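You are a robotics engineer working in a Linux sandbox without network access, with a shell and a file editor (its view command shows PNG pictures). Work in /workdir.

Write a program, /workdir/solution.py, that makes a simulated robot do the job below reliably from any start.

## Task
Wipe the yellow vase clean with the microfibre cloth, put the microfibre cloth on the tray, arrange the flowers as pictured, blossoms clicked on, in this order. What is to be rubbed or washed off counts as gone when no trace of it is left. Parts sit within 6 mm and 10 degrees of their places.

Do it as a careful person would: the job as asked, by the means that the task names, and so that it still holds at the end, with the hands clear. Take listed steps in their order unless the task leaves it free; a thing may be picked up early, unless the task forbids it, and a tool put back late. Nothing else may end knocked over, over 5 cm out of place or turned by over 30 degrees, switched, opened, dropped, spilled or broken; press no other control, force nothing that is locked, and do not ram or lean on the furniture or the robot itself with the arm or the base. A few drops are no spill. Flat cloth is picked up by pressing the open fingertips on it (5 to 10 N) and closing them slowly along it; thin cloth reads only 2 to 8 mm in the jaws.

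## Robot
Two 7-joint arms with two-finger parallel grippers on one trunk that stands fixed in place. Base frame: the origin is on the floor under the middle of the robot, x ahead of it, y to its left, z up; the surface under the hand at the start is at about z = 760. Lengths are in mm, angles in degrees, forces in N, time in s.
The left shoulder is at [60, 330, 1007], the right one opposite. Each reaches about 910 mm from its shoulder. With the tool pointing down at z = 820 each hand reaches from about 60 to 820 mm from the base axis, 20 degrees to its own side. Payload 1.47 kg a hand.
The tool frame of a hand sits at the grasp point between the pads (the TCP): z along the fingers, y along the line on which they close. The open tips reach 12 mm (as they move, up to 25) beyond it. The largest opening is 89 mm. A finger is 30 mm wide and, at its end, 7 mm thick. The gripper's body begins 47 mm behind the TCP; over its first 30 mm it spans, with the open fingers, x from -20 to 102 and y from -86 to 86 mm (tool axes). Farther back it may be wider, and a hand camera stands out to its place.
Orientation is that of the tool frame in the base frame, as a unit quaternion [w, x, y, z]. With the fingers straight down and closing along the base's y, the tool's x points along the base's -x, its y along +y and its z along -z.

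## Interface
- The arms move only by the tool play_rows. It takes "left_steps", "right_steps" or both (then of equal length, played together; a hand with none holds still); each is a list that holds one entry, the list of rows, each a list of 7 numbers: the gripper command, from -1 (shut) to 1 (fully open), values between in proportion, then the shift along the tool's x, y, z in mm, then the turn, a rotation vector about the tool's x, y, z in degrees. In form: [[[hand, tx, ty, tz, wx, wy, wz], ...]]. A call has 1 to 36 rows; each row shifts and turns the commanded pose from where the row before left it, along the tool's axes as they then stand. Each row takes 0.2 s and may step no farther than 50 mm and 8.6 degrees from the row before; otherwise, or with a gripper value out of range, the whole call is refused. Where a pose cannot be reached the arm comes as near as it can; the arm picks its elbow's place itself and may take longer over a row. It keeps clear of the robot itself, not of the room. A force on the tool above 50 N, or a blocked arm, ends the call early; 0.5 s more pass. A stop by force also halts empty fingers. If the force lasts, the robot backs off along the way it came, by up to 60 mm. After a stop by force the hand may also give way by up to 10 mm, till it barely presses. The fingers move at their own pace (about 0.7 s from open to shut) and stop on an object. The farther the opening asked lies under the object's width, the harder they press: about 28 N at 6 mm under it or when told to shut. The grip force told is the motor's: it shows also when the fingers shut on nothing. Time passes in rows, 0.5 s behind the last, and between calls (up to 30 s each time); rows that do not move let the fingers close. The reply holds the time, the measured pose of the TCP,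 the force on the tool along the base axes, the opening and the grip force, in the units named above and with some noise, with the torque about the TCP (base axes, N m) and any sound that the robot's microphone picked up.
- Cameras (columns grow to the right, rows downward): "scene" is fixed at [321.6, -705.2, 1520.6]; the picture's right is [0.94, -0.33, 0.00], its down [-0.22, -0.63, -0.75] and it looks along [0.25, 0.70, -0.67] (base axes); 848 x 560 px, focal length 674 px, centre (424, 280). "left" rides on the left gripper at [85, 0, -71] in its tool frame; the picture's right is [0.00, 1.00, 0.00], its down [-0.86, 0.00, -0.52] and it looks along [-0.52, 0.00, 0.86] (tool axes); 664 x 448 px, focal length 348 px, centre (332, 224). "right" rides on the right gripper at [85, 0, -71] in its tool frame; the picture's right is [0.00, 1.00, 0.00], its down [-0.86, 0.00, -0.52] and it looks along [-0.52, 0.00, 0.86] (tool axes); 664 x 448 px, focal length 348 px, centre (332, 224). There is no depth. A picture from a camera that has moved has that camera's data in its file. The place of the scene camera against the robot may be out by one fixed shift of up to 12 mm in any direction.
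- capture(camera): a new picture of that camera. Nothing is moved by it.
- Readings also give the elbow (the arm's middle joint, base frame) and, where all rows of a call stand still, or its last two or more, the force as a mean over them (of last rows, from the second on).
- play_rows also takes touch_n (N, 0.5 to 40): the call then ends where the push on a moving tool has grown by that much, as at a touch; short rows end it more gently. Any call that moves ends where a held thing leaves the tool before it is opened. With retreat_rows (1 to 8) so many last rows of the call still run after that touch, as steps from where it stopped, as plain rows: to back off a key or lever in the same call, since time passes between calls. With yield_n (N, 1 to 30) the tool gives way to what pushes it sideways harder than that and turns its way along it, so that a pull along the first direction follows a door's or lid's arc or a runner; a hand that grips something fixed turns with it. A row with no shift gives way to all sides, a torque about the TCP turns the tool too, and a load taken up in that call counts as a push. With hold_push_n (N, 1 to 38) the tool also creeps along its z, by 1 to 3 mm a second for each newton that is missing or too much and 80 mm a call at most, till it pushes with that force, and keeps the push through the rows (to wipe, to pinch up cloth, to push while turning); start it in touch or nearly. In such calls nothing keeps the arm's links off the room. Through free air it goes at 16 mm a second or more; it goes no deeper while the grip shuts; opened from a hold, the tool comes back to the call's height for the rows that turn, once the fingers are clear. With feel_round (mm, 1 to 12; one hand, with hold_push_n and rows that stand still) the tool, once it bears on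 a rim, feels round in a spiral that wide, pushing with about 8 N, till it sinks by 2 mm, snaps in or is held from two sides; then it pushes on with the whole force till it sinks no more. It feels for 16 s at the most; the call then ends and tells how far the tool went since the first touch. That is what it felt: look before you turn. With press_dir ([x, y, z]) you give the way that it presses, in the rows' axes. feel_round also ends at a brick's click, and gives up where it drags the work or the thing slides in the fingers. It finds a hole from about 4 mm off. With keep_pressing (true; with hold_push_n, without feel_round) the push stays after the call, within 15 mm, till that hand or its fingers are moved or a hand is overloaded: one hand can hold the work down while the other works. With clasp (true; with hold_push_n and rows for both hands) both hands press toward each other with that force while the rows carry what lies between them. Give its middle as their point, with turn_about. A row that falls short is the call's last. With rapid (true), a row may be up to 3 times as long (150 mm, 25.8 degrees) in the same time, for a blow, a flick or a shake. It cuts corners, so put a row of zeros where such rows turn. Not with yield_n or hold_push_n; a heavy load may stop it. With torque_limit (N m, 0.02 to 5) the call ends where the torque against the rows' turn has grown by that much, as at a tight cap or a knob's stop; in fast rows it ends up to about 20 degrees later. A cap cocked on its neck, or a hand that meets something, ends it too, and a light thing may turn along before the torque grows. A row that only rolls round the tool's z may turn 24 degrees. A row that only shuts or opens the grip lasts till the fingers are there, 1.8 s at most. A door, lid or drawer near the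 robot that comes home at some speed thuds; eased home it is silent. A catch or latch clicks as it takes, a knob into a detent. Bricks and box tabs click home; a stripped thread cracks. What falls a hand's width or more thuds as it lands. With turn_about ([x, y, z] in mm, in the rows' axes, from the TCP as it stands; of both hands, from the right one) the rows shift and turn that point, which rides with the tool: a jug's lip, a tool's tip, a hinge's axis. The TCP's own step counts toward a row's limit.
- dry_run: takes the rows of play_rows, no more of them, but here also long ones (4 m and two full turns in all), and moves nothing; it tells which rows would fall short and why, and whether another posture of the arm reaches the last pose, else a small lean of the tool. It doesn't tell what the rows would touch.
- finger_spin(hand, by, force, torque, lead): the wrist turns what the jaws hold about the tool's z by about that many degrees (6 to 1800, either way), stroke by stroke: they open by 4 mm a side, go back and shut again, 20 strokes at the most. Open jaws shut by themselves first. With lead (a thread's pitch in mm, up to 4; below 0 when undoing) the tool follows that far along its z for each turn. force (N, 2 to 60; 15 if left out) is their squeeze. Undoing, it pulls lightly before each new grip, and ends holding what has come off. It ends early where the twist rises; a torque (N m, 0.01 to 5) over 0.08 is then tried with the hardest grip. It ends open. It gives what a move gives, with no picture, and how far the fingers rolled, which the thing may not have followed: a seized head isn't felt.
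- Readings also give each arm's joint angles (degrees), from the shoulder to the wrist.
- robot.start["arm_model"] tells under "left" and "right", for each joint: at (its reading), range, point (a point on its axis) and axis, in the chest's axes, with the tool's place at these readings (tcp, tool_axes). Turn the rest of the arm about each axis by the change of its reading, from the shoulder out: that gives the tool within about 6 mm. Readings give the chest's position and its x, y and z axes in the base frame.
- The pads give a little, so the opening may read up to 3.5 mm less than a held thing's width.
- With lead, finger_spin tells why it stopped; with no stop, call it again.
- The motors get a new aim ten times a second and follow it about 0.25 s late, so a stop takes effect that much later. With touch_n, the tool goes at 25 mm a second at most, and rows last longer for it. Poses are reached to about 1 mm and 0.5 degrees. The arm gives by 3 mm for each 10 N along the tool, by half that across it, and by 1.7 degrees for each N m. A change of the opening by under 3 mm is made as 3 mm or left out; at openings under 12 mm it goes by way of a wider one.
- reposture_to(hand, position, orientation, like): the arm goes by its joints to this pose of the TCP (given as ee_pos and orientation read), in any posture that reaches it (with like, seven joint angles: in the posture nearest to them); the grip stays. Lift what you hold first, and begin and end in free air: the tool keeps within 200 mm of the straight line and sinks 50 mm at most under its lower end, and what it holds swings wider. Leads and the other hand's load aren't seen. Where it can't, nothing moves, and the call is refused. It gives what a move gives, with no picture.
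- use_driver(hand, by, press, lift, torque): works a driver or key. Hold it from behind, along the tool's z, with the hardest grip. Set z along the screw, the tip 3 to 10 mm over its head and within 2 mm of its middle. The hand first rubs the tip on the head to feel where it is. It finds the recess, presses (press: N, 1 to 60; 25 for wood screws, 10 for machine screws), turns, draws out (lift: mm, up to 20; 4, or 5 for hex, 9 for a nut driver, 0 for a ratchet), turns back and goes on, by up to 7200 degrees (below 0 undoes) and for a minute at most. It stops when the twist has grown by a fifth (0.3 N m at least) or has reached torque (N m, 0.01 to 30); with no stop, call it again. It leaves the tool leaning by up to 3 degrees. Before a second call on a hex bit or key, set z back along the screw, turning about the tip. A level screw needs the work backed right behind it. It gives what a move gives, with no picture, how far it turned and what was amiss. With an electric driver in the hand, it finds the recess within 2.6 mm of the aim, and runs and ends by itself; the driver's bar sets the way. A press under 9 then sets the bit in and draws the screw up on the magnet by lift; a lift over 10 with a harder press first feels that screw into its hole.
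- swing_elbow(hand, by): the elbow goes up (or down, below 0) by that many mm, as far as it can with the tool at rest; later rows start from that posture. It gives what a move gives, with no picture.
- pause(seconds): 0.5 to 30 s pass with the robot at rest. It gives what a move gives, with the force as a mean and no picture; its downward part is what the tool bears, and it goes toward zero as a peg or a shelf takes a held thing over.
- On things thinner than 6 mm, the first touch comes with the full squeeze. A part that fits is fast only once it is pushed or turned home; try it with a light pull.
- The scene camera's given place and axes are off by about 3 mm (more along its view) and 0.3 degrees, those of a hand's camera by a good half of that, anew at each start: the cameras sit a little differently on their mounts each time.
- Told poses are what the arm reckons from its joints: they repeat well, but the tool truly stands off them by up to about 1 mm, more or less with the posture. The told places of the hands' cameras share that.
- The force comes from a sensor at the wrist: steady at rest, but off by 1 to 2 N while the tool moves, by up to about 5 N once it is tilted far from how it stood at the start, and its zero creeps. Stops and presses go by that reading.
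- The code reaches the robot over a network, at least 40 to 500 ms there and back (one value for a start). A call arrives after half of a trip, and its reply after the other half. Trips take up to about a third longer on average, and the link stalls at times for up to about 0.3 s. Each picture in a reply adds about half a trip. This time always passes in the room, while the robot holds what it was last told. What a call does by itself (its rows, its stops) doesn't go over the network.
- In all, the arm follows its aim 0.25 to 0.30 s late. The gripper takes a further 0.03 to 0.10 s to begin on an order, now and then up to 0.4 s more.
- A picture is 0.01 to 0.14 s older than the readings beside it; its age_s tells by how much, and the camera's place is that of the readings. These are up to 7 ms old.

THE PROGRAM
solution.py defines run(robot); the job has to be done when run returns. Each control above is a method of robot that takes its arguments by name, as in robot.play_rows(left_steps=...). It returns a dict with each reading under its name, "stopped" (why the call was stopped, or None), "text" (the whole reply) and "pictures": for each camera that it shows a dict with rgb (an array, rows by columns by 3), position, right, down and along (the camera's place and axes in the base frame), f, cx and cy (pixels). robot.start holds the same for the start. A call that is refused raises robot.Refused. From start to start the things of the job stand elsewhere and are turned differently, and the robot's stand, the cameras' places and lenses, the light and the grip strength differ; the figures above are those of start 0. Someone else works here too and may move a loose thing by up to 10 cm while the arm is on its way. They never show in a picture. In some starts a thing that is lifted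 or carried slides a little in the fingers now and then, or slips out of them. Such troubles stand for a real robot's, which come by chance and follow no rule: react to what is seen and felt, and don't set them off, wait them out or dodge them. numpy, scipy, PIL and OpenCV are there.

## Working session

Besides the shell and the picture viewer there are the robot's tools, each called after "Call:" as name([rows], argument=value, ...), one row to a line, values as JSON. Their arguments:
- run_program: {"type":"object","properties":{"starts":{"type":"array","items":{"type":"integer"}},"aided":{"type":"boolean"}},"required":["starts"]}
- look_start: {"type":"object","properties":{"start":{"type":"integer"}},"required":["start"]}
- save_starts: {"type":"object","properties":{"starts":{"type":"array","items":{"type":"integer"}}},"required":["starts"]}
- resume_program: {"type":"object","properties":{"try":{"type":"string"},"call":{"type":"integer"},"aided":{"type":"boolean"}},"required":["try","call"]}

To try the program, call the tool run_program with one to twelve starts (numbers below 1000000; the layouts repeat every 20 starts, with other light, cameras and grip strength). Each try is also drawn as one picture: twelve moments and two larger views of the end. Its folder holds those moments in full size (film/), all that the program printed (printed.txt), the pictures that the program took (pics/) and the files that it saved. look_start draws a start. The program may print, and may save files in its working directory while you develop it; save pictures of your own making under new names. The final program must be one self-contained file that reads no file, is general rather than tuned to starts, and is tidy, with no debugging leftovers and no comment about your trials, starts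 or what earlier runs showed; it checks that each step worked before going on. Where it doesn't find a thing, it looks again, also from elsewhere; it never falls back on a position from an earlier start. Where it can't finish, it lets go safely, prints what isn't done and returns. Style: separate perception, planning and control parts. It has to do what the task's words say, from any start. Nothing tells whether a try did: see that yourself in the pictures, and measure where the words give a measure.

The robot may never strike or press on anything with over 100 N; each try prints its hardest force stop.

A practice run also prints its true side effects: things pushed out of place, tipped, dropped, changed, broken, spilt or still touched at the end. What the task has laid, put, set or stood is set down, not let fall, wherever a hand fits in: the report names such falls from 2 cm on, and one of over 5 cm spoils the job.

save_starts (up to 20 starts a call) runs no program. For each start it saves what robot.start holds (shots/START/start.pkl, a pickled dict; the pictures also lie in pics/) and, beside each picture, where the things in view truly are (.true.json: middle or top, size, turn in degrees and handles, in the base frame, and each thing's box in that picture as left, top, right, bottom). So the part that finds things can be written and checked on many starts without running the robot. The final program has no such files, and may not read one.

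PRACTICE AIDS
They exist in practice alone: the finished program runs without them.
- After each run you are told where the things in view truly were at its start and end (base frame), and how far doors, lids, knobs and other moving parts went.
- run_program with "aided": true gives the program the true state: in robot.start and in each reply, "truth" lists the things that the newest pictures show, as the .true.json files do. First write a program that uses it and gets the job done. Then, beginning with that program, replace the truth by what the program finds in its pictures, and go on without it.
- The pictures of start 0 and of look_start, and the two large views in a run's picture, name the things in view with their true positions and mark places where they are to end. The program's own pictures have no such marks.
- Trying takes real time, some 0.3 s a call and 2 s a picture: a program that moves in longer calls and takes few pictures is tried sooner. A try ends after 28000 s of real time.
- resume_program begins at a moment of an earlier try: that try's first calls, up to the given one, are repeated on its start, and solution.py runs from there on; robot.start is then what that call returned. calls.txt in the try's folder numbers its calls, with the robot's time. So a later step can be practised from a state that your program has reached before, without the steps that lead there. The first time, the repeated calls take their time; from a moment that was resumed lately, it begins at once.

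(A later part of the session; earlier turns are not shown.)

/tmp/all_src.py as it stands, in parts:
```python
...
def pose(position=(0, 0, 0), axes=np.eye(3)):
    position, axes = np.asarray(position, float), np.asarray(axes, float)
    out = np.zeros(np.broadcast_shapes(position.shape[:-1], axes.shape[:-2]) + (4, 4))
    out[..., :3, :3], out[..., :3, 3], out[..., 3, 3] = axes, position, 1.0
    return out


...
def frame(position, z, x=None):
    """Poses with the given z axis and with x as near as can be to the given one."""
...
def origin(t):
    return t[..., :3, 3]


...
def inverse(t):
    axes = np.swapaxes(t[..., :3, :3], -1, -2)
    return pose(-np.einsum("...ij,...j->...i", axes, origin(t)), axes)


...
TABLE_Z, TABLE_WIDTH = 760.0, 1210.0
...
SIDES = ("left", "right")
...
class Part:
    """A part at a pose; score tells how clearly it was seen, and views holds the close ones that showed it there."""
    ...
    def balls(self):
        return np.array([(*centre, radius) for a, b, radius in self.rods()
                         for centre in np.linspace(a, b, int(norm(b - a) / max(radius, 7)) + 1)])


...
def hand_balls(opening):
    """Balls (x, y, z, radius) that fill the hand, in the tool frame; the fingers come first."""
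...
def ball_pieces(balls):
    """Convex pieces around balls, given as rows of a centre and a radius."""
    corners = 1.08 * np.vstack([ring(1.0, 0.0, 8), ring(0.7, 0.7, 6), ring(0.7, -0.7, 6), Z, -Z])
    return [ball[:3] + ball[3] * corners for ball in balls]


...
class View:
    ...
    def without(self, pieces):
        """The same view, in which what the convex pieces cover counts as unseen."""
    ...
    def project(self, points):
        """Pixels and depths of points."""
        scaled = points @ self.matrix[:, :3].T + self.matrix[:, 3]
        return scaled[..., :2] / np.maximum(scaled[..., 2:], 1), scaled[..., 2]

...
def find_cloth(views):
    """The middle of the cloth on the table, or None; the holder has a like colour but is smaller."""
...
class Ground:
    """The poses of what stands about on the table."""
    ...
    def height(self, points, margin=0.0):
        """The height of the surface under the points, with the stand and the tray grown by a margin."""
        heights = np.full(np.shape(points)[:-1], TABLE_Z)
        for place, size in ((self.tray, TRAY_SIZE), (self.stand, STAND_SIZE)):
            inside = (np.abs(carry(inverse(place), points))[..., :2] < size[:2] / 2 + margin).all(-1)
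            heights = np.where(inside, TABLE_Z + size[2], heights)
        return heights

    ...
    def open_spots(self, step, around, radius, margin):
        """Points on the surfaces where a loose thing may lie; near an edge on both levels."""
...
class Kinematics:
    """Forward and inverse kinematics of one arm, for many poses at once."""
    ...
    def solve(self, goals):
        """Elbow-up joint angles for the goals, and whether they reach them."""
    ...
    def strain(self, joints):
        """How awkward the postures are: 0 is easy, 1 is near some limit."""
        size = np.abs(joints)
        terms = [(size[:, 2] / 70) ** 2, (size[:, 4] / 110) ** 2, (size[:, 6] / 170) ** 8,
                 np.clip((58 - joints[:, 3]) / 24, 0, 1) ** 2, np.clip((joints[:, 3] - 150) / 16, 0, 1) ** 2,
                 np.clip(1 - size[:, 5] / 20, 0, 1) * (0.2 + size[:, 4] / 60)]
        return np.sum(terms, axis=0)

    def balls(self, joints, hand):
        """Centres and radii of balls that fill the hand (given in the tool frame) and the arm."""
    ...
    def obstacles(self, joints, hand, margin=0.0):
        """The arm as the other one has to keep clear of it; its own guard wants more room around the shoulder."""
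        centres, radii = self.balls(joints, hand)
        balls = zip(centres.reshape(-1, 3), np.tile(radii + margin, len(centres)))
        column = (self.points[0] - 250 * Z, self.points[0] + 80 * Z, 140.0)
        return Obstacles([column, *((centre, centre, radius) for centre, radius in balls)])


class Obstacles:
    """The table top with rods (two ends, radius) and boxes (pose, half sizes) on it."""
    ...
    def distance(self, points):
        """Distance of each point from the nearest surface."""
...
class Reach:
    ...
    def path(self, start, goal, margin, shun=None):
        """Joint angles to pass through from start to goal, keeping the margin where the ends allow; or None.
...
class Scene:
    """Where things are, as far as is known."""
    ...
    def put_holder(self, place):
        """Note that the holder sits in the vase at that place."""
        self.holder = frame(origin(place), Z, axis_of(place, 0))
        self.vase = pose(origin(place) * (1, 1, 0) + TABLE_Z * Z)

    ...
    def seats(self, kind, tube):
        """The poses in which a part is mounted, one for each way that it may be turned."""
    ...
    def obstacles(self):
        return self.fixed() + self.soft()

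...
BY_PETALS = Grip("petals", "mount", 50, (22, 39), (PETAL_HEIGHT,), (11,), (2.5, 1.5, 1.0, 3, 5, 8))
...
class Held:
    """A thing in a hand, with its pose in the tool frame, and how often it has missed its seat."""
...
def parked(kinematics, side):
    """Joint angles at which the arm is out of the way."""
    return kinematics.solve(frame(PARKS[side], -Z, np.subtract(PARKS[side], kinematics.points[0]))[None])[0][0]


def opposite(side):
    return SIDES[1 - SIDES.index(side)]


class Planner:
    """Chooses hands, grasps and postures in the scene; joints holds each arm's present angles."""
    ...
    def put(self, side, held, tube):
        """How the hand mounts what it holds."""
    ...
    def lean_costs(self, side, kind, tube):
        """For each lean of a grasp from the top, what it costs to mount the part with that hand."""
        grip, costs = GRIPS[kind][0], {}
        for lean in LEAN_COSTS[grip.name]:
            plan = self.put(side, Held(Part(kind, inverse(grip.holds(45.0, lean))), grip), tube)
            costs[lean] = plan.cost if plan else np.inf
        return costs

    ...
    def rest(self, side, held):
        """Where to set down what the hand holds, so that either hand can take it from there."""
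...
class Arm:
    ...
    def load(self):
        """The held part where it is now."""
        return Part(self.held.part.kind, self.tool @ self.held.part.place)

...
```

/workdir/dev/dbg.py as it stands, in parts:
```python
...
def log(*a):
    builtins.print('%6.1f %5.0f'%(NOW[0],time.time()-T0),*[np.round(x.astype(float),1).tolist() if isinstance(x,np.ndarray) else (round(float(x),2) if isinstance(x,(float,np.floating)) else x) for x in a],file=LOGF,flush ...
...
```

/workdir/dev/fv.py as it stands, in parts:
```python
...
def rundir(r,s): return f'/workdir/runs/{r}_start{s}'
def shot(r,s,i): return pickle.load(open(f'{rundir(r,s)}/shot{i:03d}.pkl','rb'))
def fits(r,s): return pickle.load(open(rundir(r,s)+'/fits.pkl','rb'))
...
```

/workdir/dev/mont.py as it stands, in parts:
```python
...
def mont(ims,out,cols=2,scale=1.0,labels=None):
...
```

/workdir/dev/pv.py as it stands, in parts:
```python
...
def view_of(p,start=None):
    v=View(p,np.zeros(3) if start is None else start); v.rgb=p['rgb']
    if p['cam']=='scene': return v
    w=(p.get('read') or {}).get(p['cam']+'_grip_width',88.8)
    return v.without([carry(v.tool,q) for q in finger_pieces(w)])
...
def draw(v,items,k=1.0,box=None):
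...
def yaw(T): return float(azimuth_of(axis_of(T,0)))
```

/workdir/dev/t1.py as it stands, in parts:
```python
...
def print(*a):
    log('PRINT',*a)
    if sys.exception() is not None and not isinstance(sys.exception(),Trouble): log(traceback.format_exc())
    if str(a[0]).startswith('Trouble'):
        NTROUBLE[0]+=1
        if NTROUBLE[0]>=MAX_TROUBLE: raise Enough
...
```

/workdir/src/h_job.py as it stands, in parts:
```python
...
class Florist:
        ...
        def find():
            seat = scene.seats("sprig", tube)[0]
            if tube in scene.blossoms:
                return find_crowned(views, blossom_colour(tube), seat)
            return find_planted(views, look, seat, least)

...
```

```bash
cd /workdir; cat dev/x22.py; cat dev/x14.py | head -60; grep -n "class Ground" -A95 src/c_see.py
```

```text
from x14 import *
import os
r,s='024','110'; F=fits(r,s)
if not os.path.exists('/workdir/v/g110.pkl'):
    V=[view_of(shot(r,s,i)) for i in range(106,114)]
    pickle.dump(vars(Ground.find(V)),open('/workdir/v/g110.pkl','wb'))
D,sc,P=setup(10,origin(F[34]['after'])[:2]); sc.ground=Ground(**pickle.load(open('/workdir/v/g110.pkl','rb'))); sc.put_holder(F[34]['after']); del sc.sprigs[3]
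for i in (36,40):
  for dz in (0,-0.5,1):
    p=sc.ground.settle(Part('sprig',shifted(F[i]['after'],dz*Z))); sc.loose=[Part(k,q) for k,q in D['parts'] if k in('pink','white')]+[p]
    print(carry(p.place,along(0,26,111)).tolist().__repr__()[:0],carry(p.place,along(0,26,111))[:,2],chain(P,p,3))
from fv import *
np.set_printoptions(suppress=True,precision=1,linewidth=200)
def setup(n,vase,ntubes=5):
    D=pickle.load(open(f'/workdir/v/scene{n}.pkl','rb')); start=pickle.load(open(f'/workdir/shots/{n}/start.pkl','rb'))
    K={a:Kinematics(start,a) for a in SIDES}; J={a:parked(K[a],a) for a in SIDES}
    sc=Scene(Ground(**D['ground']),D['vase']); sc.put_holder(pose((*vase,882))@turn(Z,45))
    for k in range(ntubes): sc.sprigs[k]=inverse(sc.holder)@sc.seats('sprig',k)[0]
    return D,sc,Planner(sc,K,J)
def chain(P,p,tube):
    out=[]
    for _ in range(4):
        t=time.time(); pl=P.fetch([p],tube)
        if pl is None: out.append('NONE %.0fs'%(time.time()-t)); break
        out.append('%s %s c%.1f t%.0f %s %.0fs'%(pl.side[0],pl.grip.name,pl.cost,angle_between(axis_of(pl.tool),-Z),'' if pl.way is None else 'az%.0f'%azimuth_of(pl.way),time.time()-t))
        if pl.way is None: break
        p.place=shifted(p.place,0.85*pl.way)
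    return ' | '.join(out)
if __name__=='__main__':
    D,sc,P=setup(13,(478,86)); del sc.sprigs[2]
    p=Part('sprig',fits('023','1013')[37]['after']); sc.loose=[Part(k,q) for k,q in D['parts'] if k in('pink','white')]+[p]
    print(chain(P,p,2))
    D,sc,P=setup(10,origin(pickle.load(open('/workdir/v/scene10.pkl','rb'))['vase'])[:2]); del sc.sprigs[3]
    p=Part('sprig',fits('023','1010')[33]['after']); sc.loose=[Part(k,q) for k,q in D['parts'] if k in('pink','white')]+[p]
    print(chain(P,p,3))
    D,sc,P=setup(15,(385,-35)); sc.blossoms={0,1,2}
    for r in (63,85):
      for az in range(0,360,45):
        p=Part('pink',pose(np.array((385,-35,760))+r*heading(az))@tipped(float(az*7%360))); sc.loose=[p]
        if sc.fixed().clearance(p.balls()[:,:3]+3*Z,p.balls()[:,3])<-1: print(r,az,'blocked'); continue
        print(r,az,chain(P,p,4),flush=True)
424:class Ground:
425-    """The poses of what stands about on the table."""
426-    table: np.ndarray
427-    stand: np.ndarray
428-    tray: np.ndarray
429-    leaflet: np.ndarray
430-    bottle: np.ndarray
431-
432-    @classmethod
433-    def find(cls, views, known=None):
434-        """Find it all; what is hidden now counts as unmoved, if it is known."""
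435-        places = {"table": known.table if known else find_table(views)}
436-        for name, finder, least in (("stand", find_stand, 0.25), ("tray", find_tray, 0.25),
437-                                    ("leaflet", find_leaflet, 0.2), ("bottle", find_bottle, 0.08)):
438-            place, score = finder(views)
439-            if score < least and not known:
440-                raise Trouble(f"the {name} is not seen")
441-            places[name] = place if score >= least else getattr(known, name)
442-        return cls(**places)
443-
444-    def inside(self, points):
445-        """How far the points lie within the table's edges."""
446-        on_table = carry(inverse(self.table), points)
447-        return np.minimum(on_table[..., :2].min(-1), TABLE_WIDTH - on_table[..., 1])
448-
449-    def peril(self, points):
450-        """How near a thing that falls from the points would come to bouncing off the table, from 0 to 2."""
451-        return np.clip(1 - (self.inside(points) - (points[..., 2] - TABLE_Z) / 2) / 80, 0, 2)
452-
453-    def height(self, points, margin=0.0):
454-        """The height of the surface under the points, with the stand and the tray grown by a margin."""
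455-        heights = np.full(np.shape(points)[:-1], TABLE_Z)
456-        for place, size in ((self.tray, TRAY_SIZE), (self.stand, STAND_SIZE)):
457-            inside = (np.abs(carry(inverse(place), points))[..., :2] < size[:2] / 2 + margin).all(-1)
458-            heights = np.where(inside, TABLE_Z + size[2], heights)
459-        return heights
460-
461-    def settle(self, part):
462-        """Lift the part's pose out of the surface that it lies on."""
463-        points = carry(part.place, np.vstack(PART_LOOKS[part.kind].pieces))
464-        part.place = shifted(part.place, np.clip((self.height(points, -5) - points[:, 2]).max(), 0, 5) * Z)
465-        return part
466-
467-    def open_spots(self, step, around, radius, margin):
468-        """Points on the surfaces where a loose thing may lie; near an edge on both levels."""
469-        points = spots(step, around, radius)
470-        by_leaflet = carry(inverse(self.leaflet), points)
471-        points = points[(self.inside(points) > margin) & (points[:, 0] < FARTHEST)
472-                        & ((by_leaflet[:, 0] < LEAFLET_FACE[0, 0] - margin)
473-                           | (np.abs(by_leaflet[:, 1]) > LEAFLET_FACE[1, 1] + margin))]
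474-        levels = [points * (1, 1, 0) + np.outer(self.height(points, edge), Z) for edge in (-20, 20)]
475-        return np.unique(np.vstack(levels), axis=0)
476-
477-
478-def holder_finder(views, kind, points):
479-    """A search for the holder, upright or leaning, with its underside near one of the points."""
480-    places = pose(coloured(views, "green", points + 25 * Z, 0.0) - 25 * Z)
481-    rough = replace(PART_LOOKS[kind], cues=[])
482-    leans = np.vstack([[np.eye(4)], turn(heading(np.arange(0, 360, 45)), 12)])
483-    variants = (pose(25 * Z) @ leans[:, None] @ turn(Z, np.arange(0, 90, 10)) @ pose(-25 * Z)).reshape(-1, 4, 4)
484-
485-    def best(views):
486-        starts = search(views, [Cue("holder", ring(32, 25), ring(46, 20))], places, 2, 30, 0.0)
487-        place, _ = best_fit(views, rough, starts, (5, 5, 6, 12, 12, 0), pivot=25, widths=(5, 4, 3, 3, 2, 2))
488-        if place is None:
489-            return None, 0.0
490-        starts = search(views, HOLDER_LOOK.cues, place @ variants, 4, 6, points=origin(HOLDER_MOUTHS))
491-        return best_fit(views, HOLDER_LOOK, starts, (2, 2, 3, 7, 7, 6), pivot=25)
492-
493-    return best
494-
495-
496-def sprig_finder(views, kind, points):
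497-    """A search for a sprig that stands or lies with its leaves over one of the points."""
498-    line = along(5, 15, 25, 35, 104, 112)
499-    cues = [SPRIG_BODY, Cue("green", np.vstack([line, line]), np.vstack([line + 10 * Y, line - 10 * Y]))]
500-    postures = []
501-    for height, elevation, step in ((14, 8, 10), (28, 22, 10), (20, -19, 10), (64, 85, 60)):
502-        ways = frame(np.zeros(3), heading(np.arange(0, 360, step), elevation)) @ pose(-65 * Z)
503-        places = turned(coloured(views, "green", points + height * Z, 0.0), ways)
504-        postures.append(places[np.argsort(-agreement(views, [cues] * len(views), places))[:1500]])
505-
506-    def best(views):
507-        starts = np.vstack([search(views, cues, places, 2, 15, points=along(0, 118)) for places in postures])
508-        starts = search(views, cues, starts, 6, 5, points=along(0, 118))
509-        return best_fit(views, PART_LOOKS[kind], starts, (5, 3, 4, 5, 7, 0), pivot=60)
510-
511-    return best
512-
513-
514-def blossom_finder(views, colour, points):
515-    """A search for a blossom of that colour that stands, lies or is upside down at one of the points."""
516-    look, rolls = PART_LOOKS[colour], turn(Z, np.arange(0, 72, 18))
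517-    ways = np.vstack([rolls, pose(PETAL_TOP * Z) @ turn(X, 180) @ rolls, tipped(np.arange(0, 360, 20))])
518-    body = np.vstack([ring(5, 14, 8), ring(10, 18, 8)])
519-    blobs = {colour: Cue(colour, body, ring(25, 12))}
```

View /workdir/runs/025_start1018/film.png

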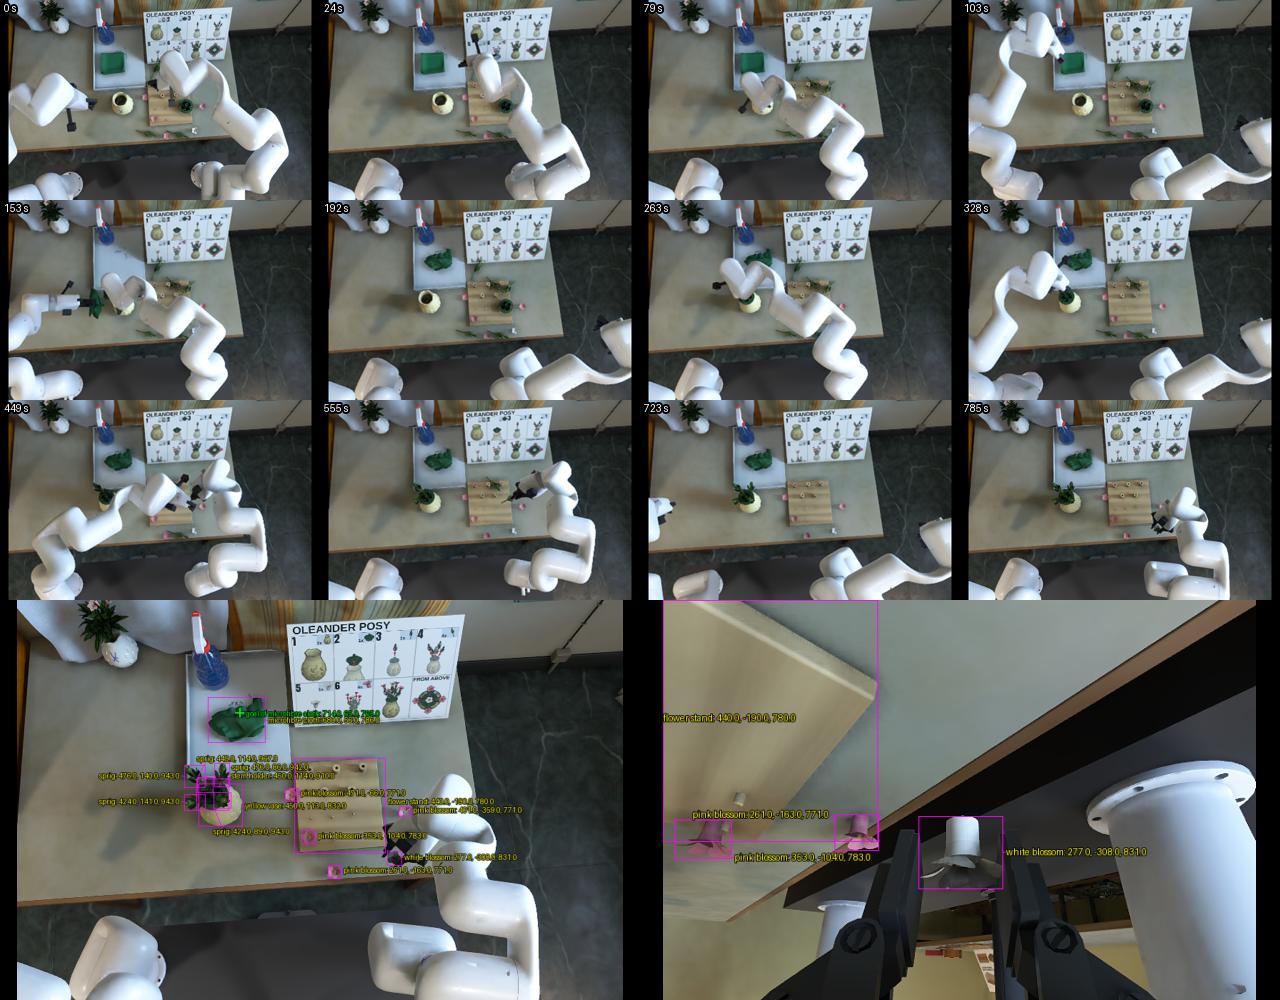

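```bash
cd /workdir; cat dev/fv.py | head -40; cat > dev/x30.py <<'E'
from fv import *
import os
np.set_printoptions(suppress=True,precision=1,linewidth=200)
r,s='025','1018'; F=fits(r,s)
if not os.path.exists('/workdir/v/g1018.pkl'):
    V=[view_of(shot(r,s,i)) for i in range(127,135)]
    pickle.dump(vars(Ground.find(V)),open('/workdir/v/g1018.pkl','wb'))
start=pickle.load(open('/workdir/shots/18/start.pkl','rb'))
K={a:Kinematics(start,a) for a in SIDES}; J={a:parked(K[a],a) for a in SIDES}
sc=Scene(Ground(**pickle.load(open('/workdir/v/g1018.pkl','rb'))),None); sc.put_holder(F[41]['after']); sc.cloth=np.array([686,66,760.])
for k in range(5): sc.sprigs[k]=inverse(sc.holder)@sc.seats('sprig',k)[0]
sc.loose=[Part('pink',pose((x,y,z))) for x,y,z in ((261,-163,760),(353,-104,772),(471,-66,760),(401,-359,760))]
P=Planner(sc,K,J)
print(origin(sc.ground.table),origin(sc.ground.stand),origin(sc.ground.tray), F[43]['after'], F[43]['shots'][0][1])
held=Held(Part('white',F[43]['after']),BY_PETALS)
if __name__=='__main__':
    ground=sc.ground; obstacles=sc.obstacles()
    points = ground.open_spots(40, None, 0.0, 65.0)
    points = points[(points[:, 2] == TABLE_Z) & (ground.height(points, 40) == TABLE_Z)]
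    room = Obstacles(obstacles.rods, obstacles.boxes, 0.0).distance(points + 15 * Z)
    costs = np.clip(1 - room / 75, 0, None) * 4 + np.where(room < 28, np.inf, 0)
    for kinematics in K.values():
        tools = frame(points + 40 * Z, -Z, points - kinematics.points[0])
        joints, reached = kinematics.solve(tools)
        costs += np.where(reached, kinematics.strain(joints), 3)
    for i in np.argsort(costs)[:40]: print(points[i],round(costs[i],2),round(room[i]))
    print(P.rest('right',held), P.put('right',held,0), P.lean_costs('right','white',0), P.lean_costs('left','white',0))
E
cd dev; ./build.sh >/dev/null 2>&1; cd /workdir; cat dev/build.sh; cd dev; python x30.py
```

```text
"""fv.py RUN START fitids [half] [zoom] : overlay fits"""
from pv import *
def rundir(r,s): return f'/workdir/runs/{r}_start{s}'
def shot(r,s,i): return pickle.load(open(f'{rundir(r,s)}/shot{i:03d}.pkl','rb'))
def fits(r,s): return pickle.load(open(rundir(r,s)+'/fits.pkl','rb'))
def look_of(n): return G[n] if n.endswith('_LOOK') else (PART_LOOKS if n[0]=='P' else HELD_LOOKS)[n[1:]]
def views_for(r,s,f):
    V=[view_of(shot(r,s,i)).within(b) for i,b in f['shots']]
    if f.get('extra'):
        v=V[0].shared_with([view_of(shot(r,s,i)) for i in f['extra']]); v.sample('green',pose()[None],np.zeros((1,3)))
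        v.rgb=np.repeat((v.maps['green']*255).astype(np.uint8)[...,None],3,2)//2+v.rgb//2; return [v]
    return V
def mid_of(f,T): return carry(T,{'TOP_LOOK':100,'BUD_LOOK':108,'VASE_LOOK':80,'Rsprig':45,'STEM_LOOK':45,'Psprig':59,'Pholder':30}.get(f['look'],12)*Z)
if __name__=='__main__':
    r,s=sys.argv[1:3]; F=fits(r,s); h=int(sys.argv[4]) if len(sys.argv)>4 else 80; k=float(sys.argv[5]) if len(sys.argv)>5 else 3; ims=[]
    for spec in sys.argv[3].split(','):
        f=F[int(spec.rstrip('lr'))]; V=views_for(r,s,f)
        for v in (V[-1:] if 'l' in spec else V):
            ims.append(draw(v,[] if 'r' in spec else [(look_of(f['look']),f['after'])],k,(mid_of(f,f['after']),h)))
    mont(ims,'/workdir/v/m.png',max(1,int(1500//(2*h*k))),1.0)
#!/bin/bash
# build.sh [dev files...]
cd /workdir/src; out=${OUT:-/workdir/solution.py}
cat [a-h]_*.py > $out
for f in "$@"; do echo >> $out; cat /workdir/dev/$f >> $out; done
python -m py_compile $out && wc -l $out
[ 234.2 -556.8  760. ] [ 437.5 -190.4  760. ] [709.7  61.4 760. ] [[-0.  -0.9 -0.5 13.8]
 [-1.   0.   0.   1.1]
 [-0.   0.5 -0.9 30.6]
 [ 0.   0.   0.   1. ]] [[   0.6   -0.8   -0.3  283.5]
 [  -0.7   -0.7    0.4 -311.6]
 [  -0.5    0.    -0.9  853.6]
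 [   0.     0.     0.     1. ]]
[320.  60. 760.] 0.0 87
[320.  20. 760.] 0.0 98
[360.  20. 760.] 0.0 77
[440. 260. 760.] 0.05 97
[320. 100. 760.] 0.06 78
[400. 260. 760.] 0.06 104
[320. 140. 760.] 0.29 80
[360. 220. 760.] 0.33 88
[400. 220. 760.] 0.4 68
[360. 260. 760.] 0.5 121
[400. 300. 760.] 0.62 143
[360. 300. 760.] 0.63 156
[320. 180. 760.] 0.64 94
[400. -20. 760.] 0.89 58
[360. -20. 760.] 0.89 58
[320. -20. 760.] 0.9 58
[440. 220. 760.] 0.9 58
[360. 180. 760.] 0.9 61
[400.  20. 760.] 1.14 54
[360.  60. 760.] 1.23 52
[480. 220. 760.] 1.32 50
[480.  20. 760.] 1.6 45
[440.  20. 760.] 1.72 43
[360. 140. 760.] 1.76 42
[360. 100. 760.] 1.92 39
[440. -20. 760.] 1.95 38
[400. 180. 760.] 2.2 34
[480. -20. 760.] 2.45 29
[ 440. -460.  760.] 3.0 90
[ 480. -420.  760.] 3.0 84
[ 480. -460.  760.] 3.0 111
[ 520. -380.  760.] 3.0 77
[ 520. -420.  760.] 3.0 117
[ 520. -460.  760.] 3.0 134
[ 560. -380.  760.] 3.0 77
[ 560. -420.  760.] 3.0 95
[ 560. -460.  760.] 3.0 94
[320. 220. 760.] 3.0 116
[320. 260. 760.] 3.0 144
[320. 300. 760.] 3.0 176
Plan(side='right', tool=array([[  0. ,   1. ,   0. , 318.4],
       [  0.9,  -0. ,  -0.5,  22.7],
       [ -0.5,   0. ,  -0.9, 793.5],
       [  0. ,   0. ,   0. ,   1. ]]), joints=array([ 62.6,  21.4,  -1.9, 107.9, -13.4,  76.6, -21.3]), cost=np.float64(0.3842576535931536), grip=None, part=None, way=None) Plan(side='right', tool=array([[   0.6,   -0.7,   -0.4,  450.8],
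       [  -0.6,   -0.7,    0.3,  111.4],
       [  -0.5,    0. ,   -0.9, 1053.5],
       [   0. ,    0. ,    0. ,    1. ]]), joints=array([33.3, 27.4,  5.4, 64.7, 25.9, 93.3, 81.8]), cost=np.float64(0.45415278409966264), grip=None, part=None, way=None) {0: np.float64(0.3536846370747155), 10: np.float64(0.4174753507595129), 20: np.float64(0.4270468320710276), 30: np.float64(0.453071850649525), 40: np.float64(0.4934909589090133)} {0: np.float64(0.2560364226635354), 10: np.float64(0.2661110497816126), 20: np.float64(0.283167750447857), 30: np.float64(0.3099748432506), 40: np.float64(0.3474825706854479)}
```

```bash
cd /workdir; cat dev/pv.py | head -50; sed -n 1,130p src/c_see.py
```

```text
import sys,time,glob,pickle
G={}
exec(''.join(open(f).read() for f in sorted(glob.glob('/workdir/src/[a-h]_*.py'))),G); globals().update({k:v for k,v in G.items() if not k.startswith('__')})
from ds import *
from mont import mont
def view_of(p,start=None):
    v=View(p,np.zeros(3) if start is None else start); v.rgb=p['rgb']
    if p['cam']=='scene': return v
    w=(p.get('read') or {}).get(p['cam']+'_grip_width',88.8)
    return v.without([carry(v.tool,q) for q in finger_pieces(w)])
def views_of(s): return [view_of(p) for p in shots(s) if p['cam']!='scene']
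def draw(v,items,k=1.0,box=None):
    im=v.rgb.copy(); im[v.hidden>0]=im[v.hidden>0]//2+np.uint8((0,0,80))
    o=np.zeros(2)
    if box is not None:
        c=v.project(np.asarray(box[0],float))[0].round().astype(int); h=box[1]; c=np.clip(c,-300,900)
        im=cv2.copyMakeBorder(im,700,700,700,700,0)[c[1]+700-h:c[1]+700+h,c[0]+700-h:c[0]+700+h]; o=c-h
        im=(255*(im/255.)**(1/1.25)).astype(np.uint8)
    im=cv2.resize(im,None,fx=k,fy=k,interpolation=cv2.INTER_CUBIC)
    for look,place,*c in items:
        if place is None: continue
        pts=[np.vstack([sum(v.outline(place,l.pieces,l.covers,1.0))/2 for l in (look,*look.details)])]+[q.inner for q in look.cues]
        for j,P in enumerate(pts):
            uv,d=v.project(carry(place,P))
            for u in ((uv+0.5-o)*k-0.5)[(d>20)&(np.abs(uv).max(1)<3000)]: cv2.circle(im,tuple((u*16).round().astype(int).tolist()),12,c[0] if c else ((255,0,0) if j==0 else (0,255,255)),-1,cv2.LINE_AA,4)
    return im
def yaw(T): return float(azimuth_of(axis_of(T,0)))
# =============================================================================
# Perception: pictures, colours and the fitting of shapes
# =============================================================================
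def ramp(values, low, high):
    return np.clip((values - low) / (high - low), 0, 1)


def above_neighbours(values, size):
    """The values less the median of so many pixels around."""
    values = values - np.median(values[::8, ::8])
    steps = np.clip(128 + 70 * values, 0, 255).astype(np.uint8)
    return values - (cv2.medianBlur(steps, size) - 127.5) / 70


def colour_map(name, logs):
    """How much each pixel looks like the named colour; a step of 1 is a clear edge.

    Lamps and daylight change the warmth of a surface, but hardly its tint.
    """
    red, blue, light = logs[..., 0] - logs[..., 1], logs[..., 2] - logs[..., 1], logs.mean(2)
    tint, warmth = 0.85 * red + 0.5 * blue, 0.5 * red - 0.85 * blue
    green = ramp(tint, -0.14, -0.5)
    plain = ramp(np.abs(tint + 0.05), 0.3, 0.15) * ramp(light, 3.7, 4.2)

    def above_usual(values):
        usual = np.median(values[::4, ::4][plain[::4, ::4] > 0.5 * plain.max()])
        return plain * np.maximum(values - usual + 0.7, 0)

    makers = {
        "green": lambda: green,
        "holder": lambda: green * ramp(warmth, 0.3, 0.15),
        "cloth": lambda: green * ramp(red, -0.45, -0.6) * ramp(warmth, 0.12, 0.02),
        "pink": lambda: ramp(np.minimum(tint, red + 0.7 * blue), 0.06, 0.28),
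        "blue": lambda: ramp(blue, 0.2, 0.5),
        "stain": lambda: ramp(above_neighbours(tint + 0.5 * blue, 25), 0.02, 0.2),
        "odd": lambda: ramp(np.abs(above_neighbours(light, 61)), 0.08, 0.3) * ramp(np.abs(tint + 0.05), 0.25, 0.15),
        "gold": lambda: ramp(warmth, 0.25, 0.7) * ramp(red, 0.0, 0.15),
        "light": lambda: 1.5 * light,
        "top": lambda: ramp(light - np.percentile(light[::4, ::4], 65), -0.75, -0.35),
        "brown": lambda: 5 * np.minimum(red, 0.4),
        "any": lambda: np.dstack([3.5 * light, 5 * tint, 4 * warmth]),
        "white": lambda: above_usual(2 * light - 5 * warmth + 12 * tint),
        "yellow": lambda: above_usual(1.5 * light + 2 * warmth - 12 * tint),
        "wood": lambda: above_usual(7 * np.minimum(warmth, 0.4) + 6 * tint + 0.5 * light),
        "pale": lambda: above_usual(1.5 * light - 5 * warmth),
    }
    return makers[name]().astype(np.float32)


class View:
    """A picture from a hand, whose camera truly stands so far off its told place."""

    def __init__(self, picture, offset):
        self.position, self.focal = np.add(picture["position"], offset), float(picture["f"])
        self.axes = unit([picture["right"], picture["down"], picture["along"]])
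        self.tool = pose(self.position, self.axes.T) @ inverse(CAMERA_IN_TOOL)
        lens = np.array([[self.focal, 0, picture["cx"] - 0.5], [0, self.focal, picture["cy"] - 0.5], [0, 0, 1]])
        self.matrix = lens @ np.hstack([self.axes, -self.axes @ self.position[:, None]])
        self.layers = [np.log(cv2.GaussianBlur(picture["rgb"].astype(np.float32), (0, 0), 0.7) + 8)]
        self.hidden, self.maps, self.masked = np.zeros(picture["rgb"].shape[:2], np.uint8), {}, {}

    def without(self, pieces):
        """The same view, in which what the convex pieces cover counts as unseen."""
        view = copy.copy(self)
        view.hidden, view.masked = self.hidden.copy(), {}
        for pixels, depths in map(self.project, pieces):
            if (depths > 20).sum() > 2:
                cv2.fillConvexPoly(view.hidden, cv2.convexHull(pixels[depths > 20].round().astype(np.int32)), 1)
        return view

    def within(self, place):
        """The same view for things that are given in the frame of that place."""
        view = copy.copy(self)
        view.position, view.axes = carry(inverse(place), self.position), self.axes @ place[:3, :3]
        view.matrix = self.matrix @ place
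        return view

    def shared_with(self, views):
        """A view of those colours that other views from this hand show too, which are those of its load."""
        view = copy.copy(self)
        view.layers, view.maps, view.masked = [layer for other in (self, *views) for layer in other.layers], {}, {}
        return view

    def project(self, points):
        """Pixels and depths of points."""
        scaled = points @ self.matrix[:, :3].T + self.matrix[:, 3]
        return scaled[..., :2] / np.maximum(scaled[..., 2:], 1), scaled[..., 2]

    def frames(self, points, margin=0.0):
        """Whether the points lie in the picture, or within so many mm of it."""
        pixels, depths = self.project(points)
        half = np.array(self.hidden.shape[::-1]) / 2
        excess = (np.abs(pixels - half) - half).max(-1)
        return (depths > 20) & (excess * depths < margin * self.focal)

    def map(self, colour):
        if colour not in self.maps:
            self.maps[colour] = np.min([colour_map(colour, layer) for layer in self.layers], axis=0)
        return self.maps[colour]

    def sample(self, colour, places, points):
        """The colour map at the points of a thing at each of the places; NaN where unseen."""
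        if colour not in self.masked:
            self.masked[colour] = self.map(colour).copy()
            self.masked[colour][self.hidden > 0] = np.nan
        matrices = (self.matrix @ places).astype(np.float32)
        across, down, depth = (matrices[:, i, :3] @ points.T.astype(np.float32) + matrices[:, i, 3:]
                               for i in range(3))
        scale = 1 / np.maximum(depth, 1)
        return cv2.remap(self.masked[colour], across * scale, down * scale, cv2.INTER_LINEAR, borderValue=[np.nan] * 4)

    def outline(self, place, pieces, covers, width):
        """Points just inside and outside the joint outline of convex pieces, in the thing's frame."""
        hulls, rims = [], []
        for piece in [*pieces, *covers]:
            pixels = self.project(carry(place, piece))[0]
            order = cv2.convexHull(pixels.astype(np.float32), returnPoints=False)[:, 0]
            order = np.append(order, order[0])
            sides = np.diff(pixels[order], axis=0)
            normals = unit(sides[:, ::-1] * (1, -1))
            hulls.append((normals, dot(normals, pixels[order[:-1]])))
            run = np.append(0, np.cumsum(norm(sides)))
            stops = np.arange(0.5, int(np.clip(run[-1] / 3, 6, 70))) * run[-1] / int(np.clip(run[-1] / 3, 6, 70))
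            points = np.stack([np.interp(stops, run, c) for c in piece[order].T], 1)
            rims.append((points, normals[np.searchsorted(run, stops) - 1]))
        inner, outer = [], []
        for own, (points, normals) in enumerate(rims[:len(pieces)]):
            pixels, depths = self.project(carry(place, points))
            free = np.ones(len(points), bool)
            for other, (facing, offsets) in enumerate(hulls):
```

```bash
cd /workdir; sed -n 130,424p src/c_see.py
```

```text
            for other, (facing, offsets) in enumerate(hulls):
                if other != own:
                    free &= ((pixels + width * normals) @ facing.T - offsets).max(1) > 0.5 * width
            steps = (normals * (width * depths / self.focal)[:, None]) @ self.axes[:2] @ place[:3, :3]
            inner.append((points - steps)[free])
            outer.append((points + steps)[free])
        return np.vstack([*inner, pieces[0][:1]]), np.vstack([*outer, pieces[0][:1]])


@dataclass
class Cue:
    """Points of a thing that show more of a colour than their partners, or than a half.

    With the colour "any", every difference from the partners counts.
    """
    colour: str
    inner: np.ndarray
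    outer: np.ndarray = None
    weight: float = 1.0


@dataclass
class Look:
    """How a thing shows in pictures: by the outline of its convex pieces and by further cues."""
    colour: str
    pieces: list
    cues: list = field(default_factory=list)
    covers: list = field(default_factory=list)
    reach: float = 60.0
    weight: float = 1.0   # how much the colour counts along the outline
    edge: float = 0.0     # how much a step of any kind counts there
    details: tuple = ()   # looks of portions that count on their own

    def cues_in(self, view, place, width):
        inner, outer = view.outline(place, self.pieces, self.covers, width)
        cues = [Cue(self.colour, inner, outer, self.weight), Cue("any", inner, outer, self.edge), *self.cues]
        return ([cue for cue in cues if cue.weight and len(cue.inner) > 1]
                + [cue for detail in self.details for cue in detail.cues_in(view, place, width)])


def agreement(views, cues, places, reach=60.0):
    """How well each of the places agrees with the views, up to about 0.7; cues has a list for each view."""
    total, weight = np.zeros(len(places)), np.full(len(places), 1e-6)
    for view, listed in zip(views, cues):
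        shown = np.flatnonzero(view.frames(origin(places), reach))
        for cue in listed:
            weight += 0.2 * cue.weight / len(views)
            for part in (shown[i:i + 20000] for i in range(0, len(shown), 20000)):
                steps = view.sample(cue.colour, places[part], cue.inner)
                if cue.outer is None:
                    steps = 2 * steps - 1
                else:
                    steps = steps - view.sample(cue.colour, places[part], cue.outer)
                if cue.colour == "any":
                    steps = norm(steps) - 0.25
                known = np.isfinite(steps)
                total[part] += cue.weight * np.tanh(1.2 * np.where(known, steps, 0)).mean(1)
                weight[part] += cue.weight * (0.1 + 0.9 * known.mean(1))
    return total / weight


def nudged(place, changes, pivot, across):
    """The place after rows of a shift and a rotation vector.

    They count along its own axes (or with y toward across), about the point at pivot on its z axis.
    """
    sideways = axis_of(place, 0) if across is None else np.cross(across, axis_of(place))
    hinge = frame(carry(place, pivot * Z), axis_of(place), sideways)
    moves = pose(changes[..., :3], Rotation.from_rotvec(changes[..., 3:], degrees=True).as_matrix())
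    return hinge @ moves @ inverse(hinge) @ place


def match(views, look, place):
    """How well the views agree with a thing at that place."""
    return float(agreement(views, [look.cues_in(view, place, 1.5) for view in views], place[None], np.inf)[0])


def fit(views, look, place, spread, pivot=0.0, across=None, stiffness=0.01,
        widths=(4, 3, 2.5, 2, 1.5, 1.5, 1, 1, 1, 1), start=None):
    """The pose near the given one that agrees best with the views, and that agreement.

    spread tells how far the pose may be off, as a row for nudged; start, in shares of it, narrows
    the search. Widths are the cues' sizes in pixels, round by round.
    """
    views = [view for view in views if view.frames(carry(place, pivot * Z), look.reach)]
    if not views:
        return place, 0.0
    random, spread = np.random.default_rng(0), np.array(spread, float)
    mean, scatter = (np.zeros(6), np.eye(6)) if start is None else (start, 0.12 * np.eye(6))
    for width in widths:
        cues = [look.cues_in(view, nudged(place, mean * spread, pivot, across), width) for view in views]
        trials = random.multivariate_normal(mean, scatter, 150) * (spread > 0)
        scores = agreement(views, cues, nudged(place, trials * spread, pivot, across), np.inf)
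        best = trials[np.argsort(stiffness * dot(trials, trials) - scores)[:15]]
        scatter = 0.3 * scatter + 0.7 * (best - mean).T @ (best - mean) / len(best)
        mean = best.mean(0)
    place = nudged(place, mean * spread, pivot, across)
    return place, match(views, look, place)


def leading(places, scores, count, apart, points=np.zeros((1, 3))):
    """Indices of the best places whose given points keep apart."""
    order, chosen = np.argsort(-scores)[:4000], []
    spots = carry(places[order], points)
    while len(order) and len(chosen) < count:
        chosen.append(order[0])
        distances = norm(spots - spots[0]).mean(1)
        order, spots = order[distances > apart], spots[distances > apart]
    return chosen


def search(views, cues, places, count, apart, reach=60.0, **options):
    """The best of many places, by cues that are alike in all views."""
    scores = agreement(views, [cues] * len(views), places, reach)
    return places[leading(places, scores, count, apart, **options)]


# =============================================================================
# Perception: how the things look
# =============================================================================
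def rod(radius, low, high):
    return np.vstack([ring(radius, low), ring(radius, high)])


def along(*heights):
    return np.multiply.outer(np.array(heights, float), Z)


def slab(size, low, high):
    return np.stack(grid((-size[0] / 2, size[0] / 2), (-size[1] / 2, size[1] / 2), (low, high)), 1)


def border(corners, width, count=8):
    """Points within and beyond the sides of a flat, upright-cornered outline."""
    share = np.linspace(0.1, 0.9, count)[:, None]
    inner, outer = [], []
    for a, b in zip(corners, np.roll(corners, 1, 0)):
        out = width * unit((a + b) / 2 - corners.mean(0))
        inner.append(a + share * (b - a) - out)
        outer.append(a + share * (b - a) + out)
    return np.vstack(inner), np.vstack(outer)


def top_corners(size):
    return np.array([(-1, -1, 2), (-1, 1, 2), (1, 1, 2), (1, -1, 2)]) * size / 2


def hole_cue(mouths, radius, weight, depth=0.0):
    """Dark holes in lighter rings."""
    return Cue("light", carry(mouths, ring(radius, 0.0, 8)).reshape(-1, 3),
               carry(mouths, ring(0.3 * radius, -depth, 8)).reshape(-1, 3), weight)


def blossom_look(colour, edge):
    centre = Cue("gold", ring(1.2, 17.7, 8), ring(5.5, 17.7, 8), 0.35)
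    return Look(colour, [TUBE, *carry(turn(Z, np.arange(5) * 72.0), PETAL)], [centre], reach=15, edge=edge)


TUBE = rod(6, 0, 17)
STEM = rod(2.25, 0, 52)
BUD = np.vstack([ring(2.5, 93), rod(BUD_WIDTH / 2, 99, BUD_TOP)])
PEG = rod(2.8, BUD_TOP, SPRIG_LENGTH)
LEAVES = np.vstack([ring(2.5, 44), ring(14, 62), ring(18, 80), ring(17, 97)])
SPRIG_BODY = Cue("green", np.vstack([along(5, 15, 25, 35, 45, 55, 65, 75, 85, 102, 108, 114),
                                    ring(5, 64, 4), ring(6, 74, 4)]), weight=0.6)
SPRIG_LOOK = Look("green", [STEM, BUD, PEG], [SPRIG_BODY], [LEAVES])
BLOSSOM_LOOKS = {"pink": blossom_look("pink", 0.0), "white": blossom_look("white", 0.6)}
PLUG = np.vstack([ring(24.5, 0, 24), ring(27, PLUG_SINKS, 24)])
HOLDER_LOOK = Look("green", [rod(38, 21.5, 24.5), PLUG, *carry(HOLDER_MOUTHS, rod(6.2, -25, 0))],
                   [hole_cue(HOLDER_MOUTHS, 4.8, 1.0, 1.5),
                    Cue("light", ring(28.5, 25, 24), ring(24.5, 25, 24), 0.3)], reach=20)
VASE_THROAT = Cue("light", ring(32, 137), ring(12, 120), 0.5)  # dark within the light rim
VASE_LOOK = Look("yellow", [np.vstack([ring(r, h, 32) for r, h in zip(VASE_RADII[i:j], VASE_HEIGHTS[i:j])])
                            for i, j in ((0, 7), (6, 9), (8, 11))], [VASE_THROAT], reach=20)
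MOUTH_LOOK = replace(VASE_LOOK, cues=[Cue("light", ring(34, 141, 32), ring(29, 141, 32), 2.0)])  # from close above
STAND_LOOK = Look("wood", [slab(STAND_SIZE, 0, STAND_SIZE[2])], [hole_cue(pose(STAND_SOCKETS), 7, 0.6)], reach=100)
TRAY_LOOK = Look("pale", [slab(TRAY_SIZE, 0, TRAY_SIZE[2])] + [
    slab(size, 0, TRAY_RIM) + (x, y, 0) for size, x, y in (
        ((4, TRAY_SIZE[1]), -179.5, 0), ((4, TRAY_SIZE[1]), 179.5, 0), ((TRAY_SIZE[0], 4), 0, 133))], reach=150)
LEAFLET_LOOK = Look("pale", [LEAFLET_FACE], reach=200)
BOTTLE_LOOK = Look("blue", [rod(BOTTLE_RADIUS - 3, 8, 130)], reach=40)
PART_LOOKS = {"holder": HOLDER_LOOK, "sprig": SPRIG_LOOK, **BLOSSOM_LOOKS}
# A sprig from its side, where its top stands free; from its top, where the bud stands before the leaves;
# and from behind, where the stem's end stands free.
TOP_LOOK = Look("green", [BUD, PEG], [Cue("green", along(*range(58, 98, 4)), weight=0.3),
                                      Cue("green", along(*range(101, 117, 2)), along(*range(123, 139, 2)), 0.4)],
                [LEAVES], reach=120, edge=0.3, details=[Look("green", [PEG], covers=[BUD], weight=0.5)])
BUD_BODY = Cue("green", np.vstack([along(65, 75, 85, 102, 108, 114), ring(4, 105, 6)]), weight=0.3)
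BUD_LOOK = Look("green", [BUD, PEG], [BUD_BODY], reach=120, weight=0.3, edge=1.0,
                details=[Look("green", [piece], weight=0.0, edge=0.4) for piece in (PEG, ring(BUD_WIDTH / 2, BUD_TOP))])
STEM_LOOK = Look("green", [STEM, BUD, PEG], [Cue("green", along(*range(2, 30, 3)), along(*range(-9, -37, -3)), 0.6)],
                 [LEAVES], details=[Look("green", [rod(2.25, 0, 2)], covers=[rod(2.4, 4, 52)], weight=0.6)])
HELD_LOOKS = {"holder": HOLDER_LOOK, "sprig": STEM_LOOK,
              "pink": replace(BLOSSOM_LOOKS["pink"], weight=0.5, edge=1.0),
              "white": replace(BLOSSOM_LOOKS["white"], weight=0.0, edge=1.0)}  # it lies in the hand's shadow


# =============================================================================
# Perception: finding the things
# =============================================================================
FAINT, CLEAR, SURE = 0.18, 0.3, 0.45  # agreements: worth a closer look, confirmed, and beyond doubt
FARTHEST = 860.0                      # the hands reach no farther ahead
SURE_OF_BUD = 0.54                    # leaves have many edges, so a bud has to agree better


def spots(step, around=None, radius=150.0):
    """Points at the table's height, all over the reach of the arms or around a point."""
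    if around is None:
        return np.stack(grid(np.arange(120, 1050, step), np.arange(-700, 560, step), [TABLE_Z]), 1)
    span = np.arange(-radius, radius + 1, step)
    return np.stack(grid(span + around[0], span + around[1], [TABLE_Z]), 1)


def turned(points, turns):
    """Every one of the turns at every one of the points."""
    return (pose(points)[:, None] @ turns).reshape(-1, 4, 4)


def coloured(views, colour, points, least):
    """Those of the points that show the colour in most views."""
    return points[agreement(views, [[Cue(colour, np.zeros((1, 3)))]] * len(views), pose(points), 0.0) > least]


def strongest(fits):
    """The one of the poses with their agreements that agrees best."""
    return max(fits, key=lambda found: found[1], default=(None, 0.0))


def best_fit(views, look, places, spread, **options):
    """The best fit from several starts, and its agreement."""
    return strongest(fit(views, look, place, spread, **options) for place in places)


def find_flat(views, look, corners, yaws):
    """A board, tray or sheet with the given corners."""
    cue = Cue(look.colour, *border(corners, 18))
    starts = search(views, [cue], turned(spots(22), turn(Z, yaws)), 8, 60, look.reach, points=corners)
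    return best_fit(views, look, starts, (14, 14, 0, 0, 0, 6), widths=(12, 10, 8, 6, 5, 4, 3, 2, 2, 1.5),
                    stiffness=0.002)


def find_stand(views):
    place, _ = find_flat(views, STAND_LOOK, top_corners(STAND_SIZE), np.arange(0, 90, 10))
    return best_fit(views, STAND_LOOK, place @ turn(Z, np.arange(4) * 90.0), (6, 6, 0, 0, 0, 2))


def find_tray(views):
    place, _ = find_flat(views, TRAY_LOOK, top_corners(TRAY_SIZE), np.arange(0, 180, 10))
    return best_fit(views, TRAY_LOOK, place @ turn(Z, (0, 180)), (5, 5, 0, 0, 0, 1.5))


def find_leaflet(views):
    return find_flat(views, LEAFLET_LOOK, LEAFLET_FACE, np.arange(-45, 46, 5))


def find_bottle(views):
    starts = search(views, [Cue("blue", rod(20, 20, 110))], pose(spots(15)), 1, 50)
    return best_fit(views, BOTTLE_LOOK, starts, (12, 12, 0, 0, 0, 0), widths=(8, 6, 4, 3, 2, 2))


def find_cloth(views):
    """The middle of the cloth on the table, or None; the holder has a like colour but is smaller."""
    points = spots(5)
    shown = agreement(views, [[Cue("cloth", 20 * Z[None])]] * len(views), pose(points), 20.0) > 0
    patches = ndimage.label(ndimage.binary_opening(shown.reshape(len(np.unique(points[:, 0])), -1), iterations=4))[0]
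    sizes = np.bincount(patches.ravel(), minlength=2)[1:]
    return points[patches.ravel() == 1 + sizes.argmax()].mean(0) if 25 * sizes.max() > CLOTH_RADIUS ** 2 else None


def find_vase(views, around=None):
    points = spots(8, around)
    cues = [Cue("yellow", ring(28, 55, 12), ring(85, 10, 12)), replace(VASE_THROAT, weight=1.5)]
    starts = search(views, cues, pose(points[points[:, 0] < FARTHEST]), 8, 30, 20.0)
    place, _ = best_fit(views, VASE_LOOK, starts, (10, 10, 0, 0, 0, 0), widths=(10, 8, 6, 4, 3, 2), stiffness=0.002)
    return fit(views, VASE_LOOK, place, (2, 2, 0, 0, 0, 0), widths=(2, 2, 1.5, 1.5, 1.5))


def find_table(views):
    """The table's front right corner, with the top along its x and y."""
    front, side = np.outer(np.arange(30, 800, 30), Y), np.outer(np.arange(20, 330, 20), X)

    def edges(width):
        return [Cue("top", front + (width + 10) * X, front - width * X), Cue("top", front + 50 * X, None, 0.5),
                Cue("top", side + width * Y, side - width * Y, 0.5)]

    corners = spots(20)
    place = search(views, edges(22), turned(corners[corners[:, 0] < 500], turn(Z, np.arange(-15, 16, 3))), 1, 1, 400)
    band = Cue("brown", np.vstack([front + 4 * X] * 2), np.vstack([front + 18 * X, front - 10 * X]), 2.0)
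    dx, dy, yaw = grid(np.arange(-24, 121, 3), np.arange(-24, 25, 6), np.arange(-4, 4.1, 0.5))
    places = place @ pose(np.outer(dx, X) + np.outer(dy, Y)) @ turn(Z, yaw)
    return search(views, [*edges(5), band], places, 1, 1, 400)[0]


@dataclass
class Ground:
```

```bash
cd /workdir/dev; cat > x31.py <<'E'
from fv import *
np.set_printoptions(suppress=True,precision=1,linewidth=200)
start=pickle.load(open('/workdir/shots/18/start.pkl','rb'))
K={a:Kinematics(start,a) for a in SIDES}; J={a:parked(K[a],a) for a in SIDES}
def full_view(p):
    v=view_of(p); o=opposite(p['cam'])
    (c,),r=K[o].balls(J[o],hand_balls(50)); d=v.project(c)[1]
    return v.without(ball_pieces(np.column_stack([c,r])[d>r]))
def surveys(r,s):
    out=[]
    L=open(rundir(r,s)+'/log.txt').read().split('\n')
    return L
if __name__=='__main__':
  r,s='025','1018'
  V=[full_view(shot(r,s,i)) for i in range(127,135)]
  for n,f in (('stand',find_stand),('tray',find_tray),('leaflet',find_leaflet),('bottle',find_bottle)):
    p,sc=f(V); print(n,origin(p),round(yaw(p)),round(sc,2))
  print(find_cloth(V))
  mont([draw(v,[]) for v in V],'/workdir/v/m.png',3,0.7)
E
python x31.py; grep -n "#" ../runs/025_start1018/log.txt | awk '$2>705 && $2<738' | cut -c1-150 | head -30
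```

```text
stand [ 437.5 -190.4  760. ] 0 0.68
tray [709.7  61.4 760. ] 0 0.56
leaflet [ 756.2 -298.   760. ] 0 0.4
bottle [824.5 125.9 760. ] 0 0.2
[682.5  58.7 760. ]
616: 705.1  2109    #477 play r [399.5, 61.2, 1043.1] F [0.2, 0.0, -0.4] w 30.0 q [45, -7, 4, 119, -1, 48, -86]   
617: 705.1  2110    #478 shot 126 right
620: 708.7  2113    #479 repo r [462.9, -391.0, 1104.2] F [0.2, -0.2, 0.1] w 30.0 q [-9, -22, 1, 118, -1, 73, -43]   
621: 710.6  2114    #480 repo r [170.1, -579.7, 1149.1] F [0.5, 0.1, -0.4] w 30.0 q [-65, -36, -1, 119, 0, 98, 1]   
622: 712.8  2116    #481 repo l [316.9, 336.2, 1100.2] F [-0.2, 0.9, -0.2] w 21.8 q [-3, -66, -1, 149, 3, 72, -2]   
623: 712.8  2117    #482 shot 127 left
624: 715.7  2120    #483 repo l [574.9, 306.4, 1093.6] F [-0.3, 0.9, 0.1] w 21.8 q [2, -17, 1, 128, -3, 34, 3]   
625: 715.7  2121    #484 shot 128 left
626: 718.2  2124    #485 repo l [548.7, 90.5, 1095.2] F [-0.4, 0.9, 0.4] w 21.8 q [27, -9, 2, 118, -12, 42, 23]   
627: 718.2  2126    #486 shot 129 left
628: 720.1  2129    #487 repo l [294.2, 115.4, 1102.3] F [-0.1, 1.1, 0.3] w 21.8 q [43, -50, 3, 142, -5, 66, 28]   
629: 720.1  2130    #488 shot 130 left
630: 723.2  2133    #489 repo l [351.4, 391.7, 1123.2] F [-0.1, 0.7, 0.3] w 21.8 q [-11, -43, 2, 130, -3, 82, 14]   
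631: 725.1  2136    #490 repo l [169.4, 580.0, 1150.1] F [-0.2, 0.7, 0.2] w 21.8 q [-65, -36, -1, 119, 0, 98, 0]   
632: 727.3  2139    #491 repo r [350.0, -371.8, 1122.6] F [0.1, 0.1, -0.6] w 30.0 q [-6, -44, 2, 131, -4, 82, 18]   
633: 730.2  2142    #492 repo r [258.0, -92.5, 1100.4] F [0.5, 0.0, -0.3] w 30.0 q [51, -52, 4, 143, -7, 67, 34]   
634: 730.2  2143    #493 shot 131 right
635: 732.8  2147    #494 repo r [508.9, -95.5, 1095.3] F [0.7, 0.2, -0.1] w 30.0 q [28, -16, 2, 124, -12, 43, 24]   
636: 732.8  2148    #495 shot 132 right
637: 735.3  2151    #496 repo r [499.0, -298.0, 1095.4] F [0.7, 0.4, 0.2] w 30.0 q [4, -30, 1, 136, -1, 43, 3]   
638: 735.3  2153    #497 shot 133 right
639: 737.3  2155    #498 repo r [256.7, -306.5, 1100.6] F [0.8, 0.2, 0.0] w 30.0 q [12, -78, 2, 151, -5, 84, 8]   
640: 737.3  2157    #499 shot 134 right
```

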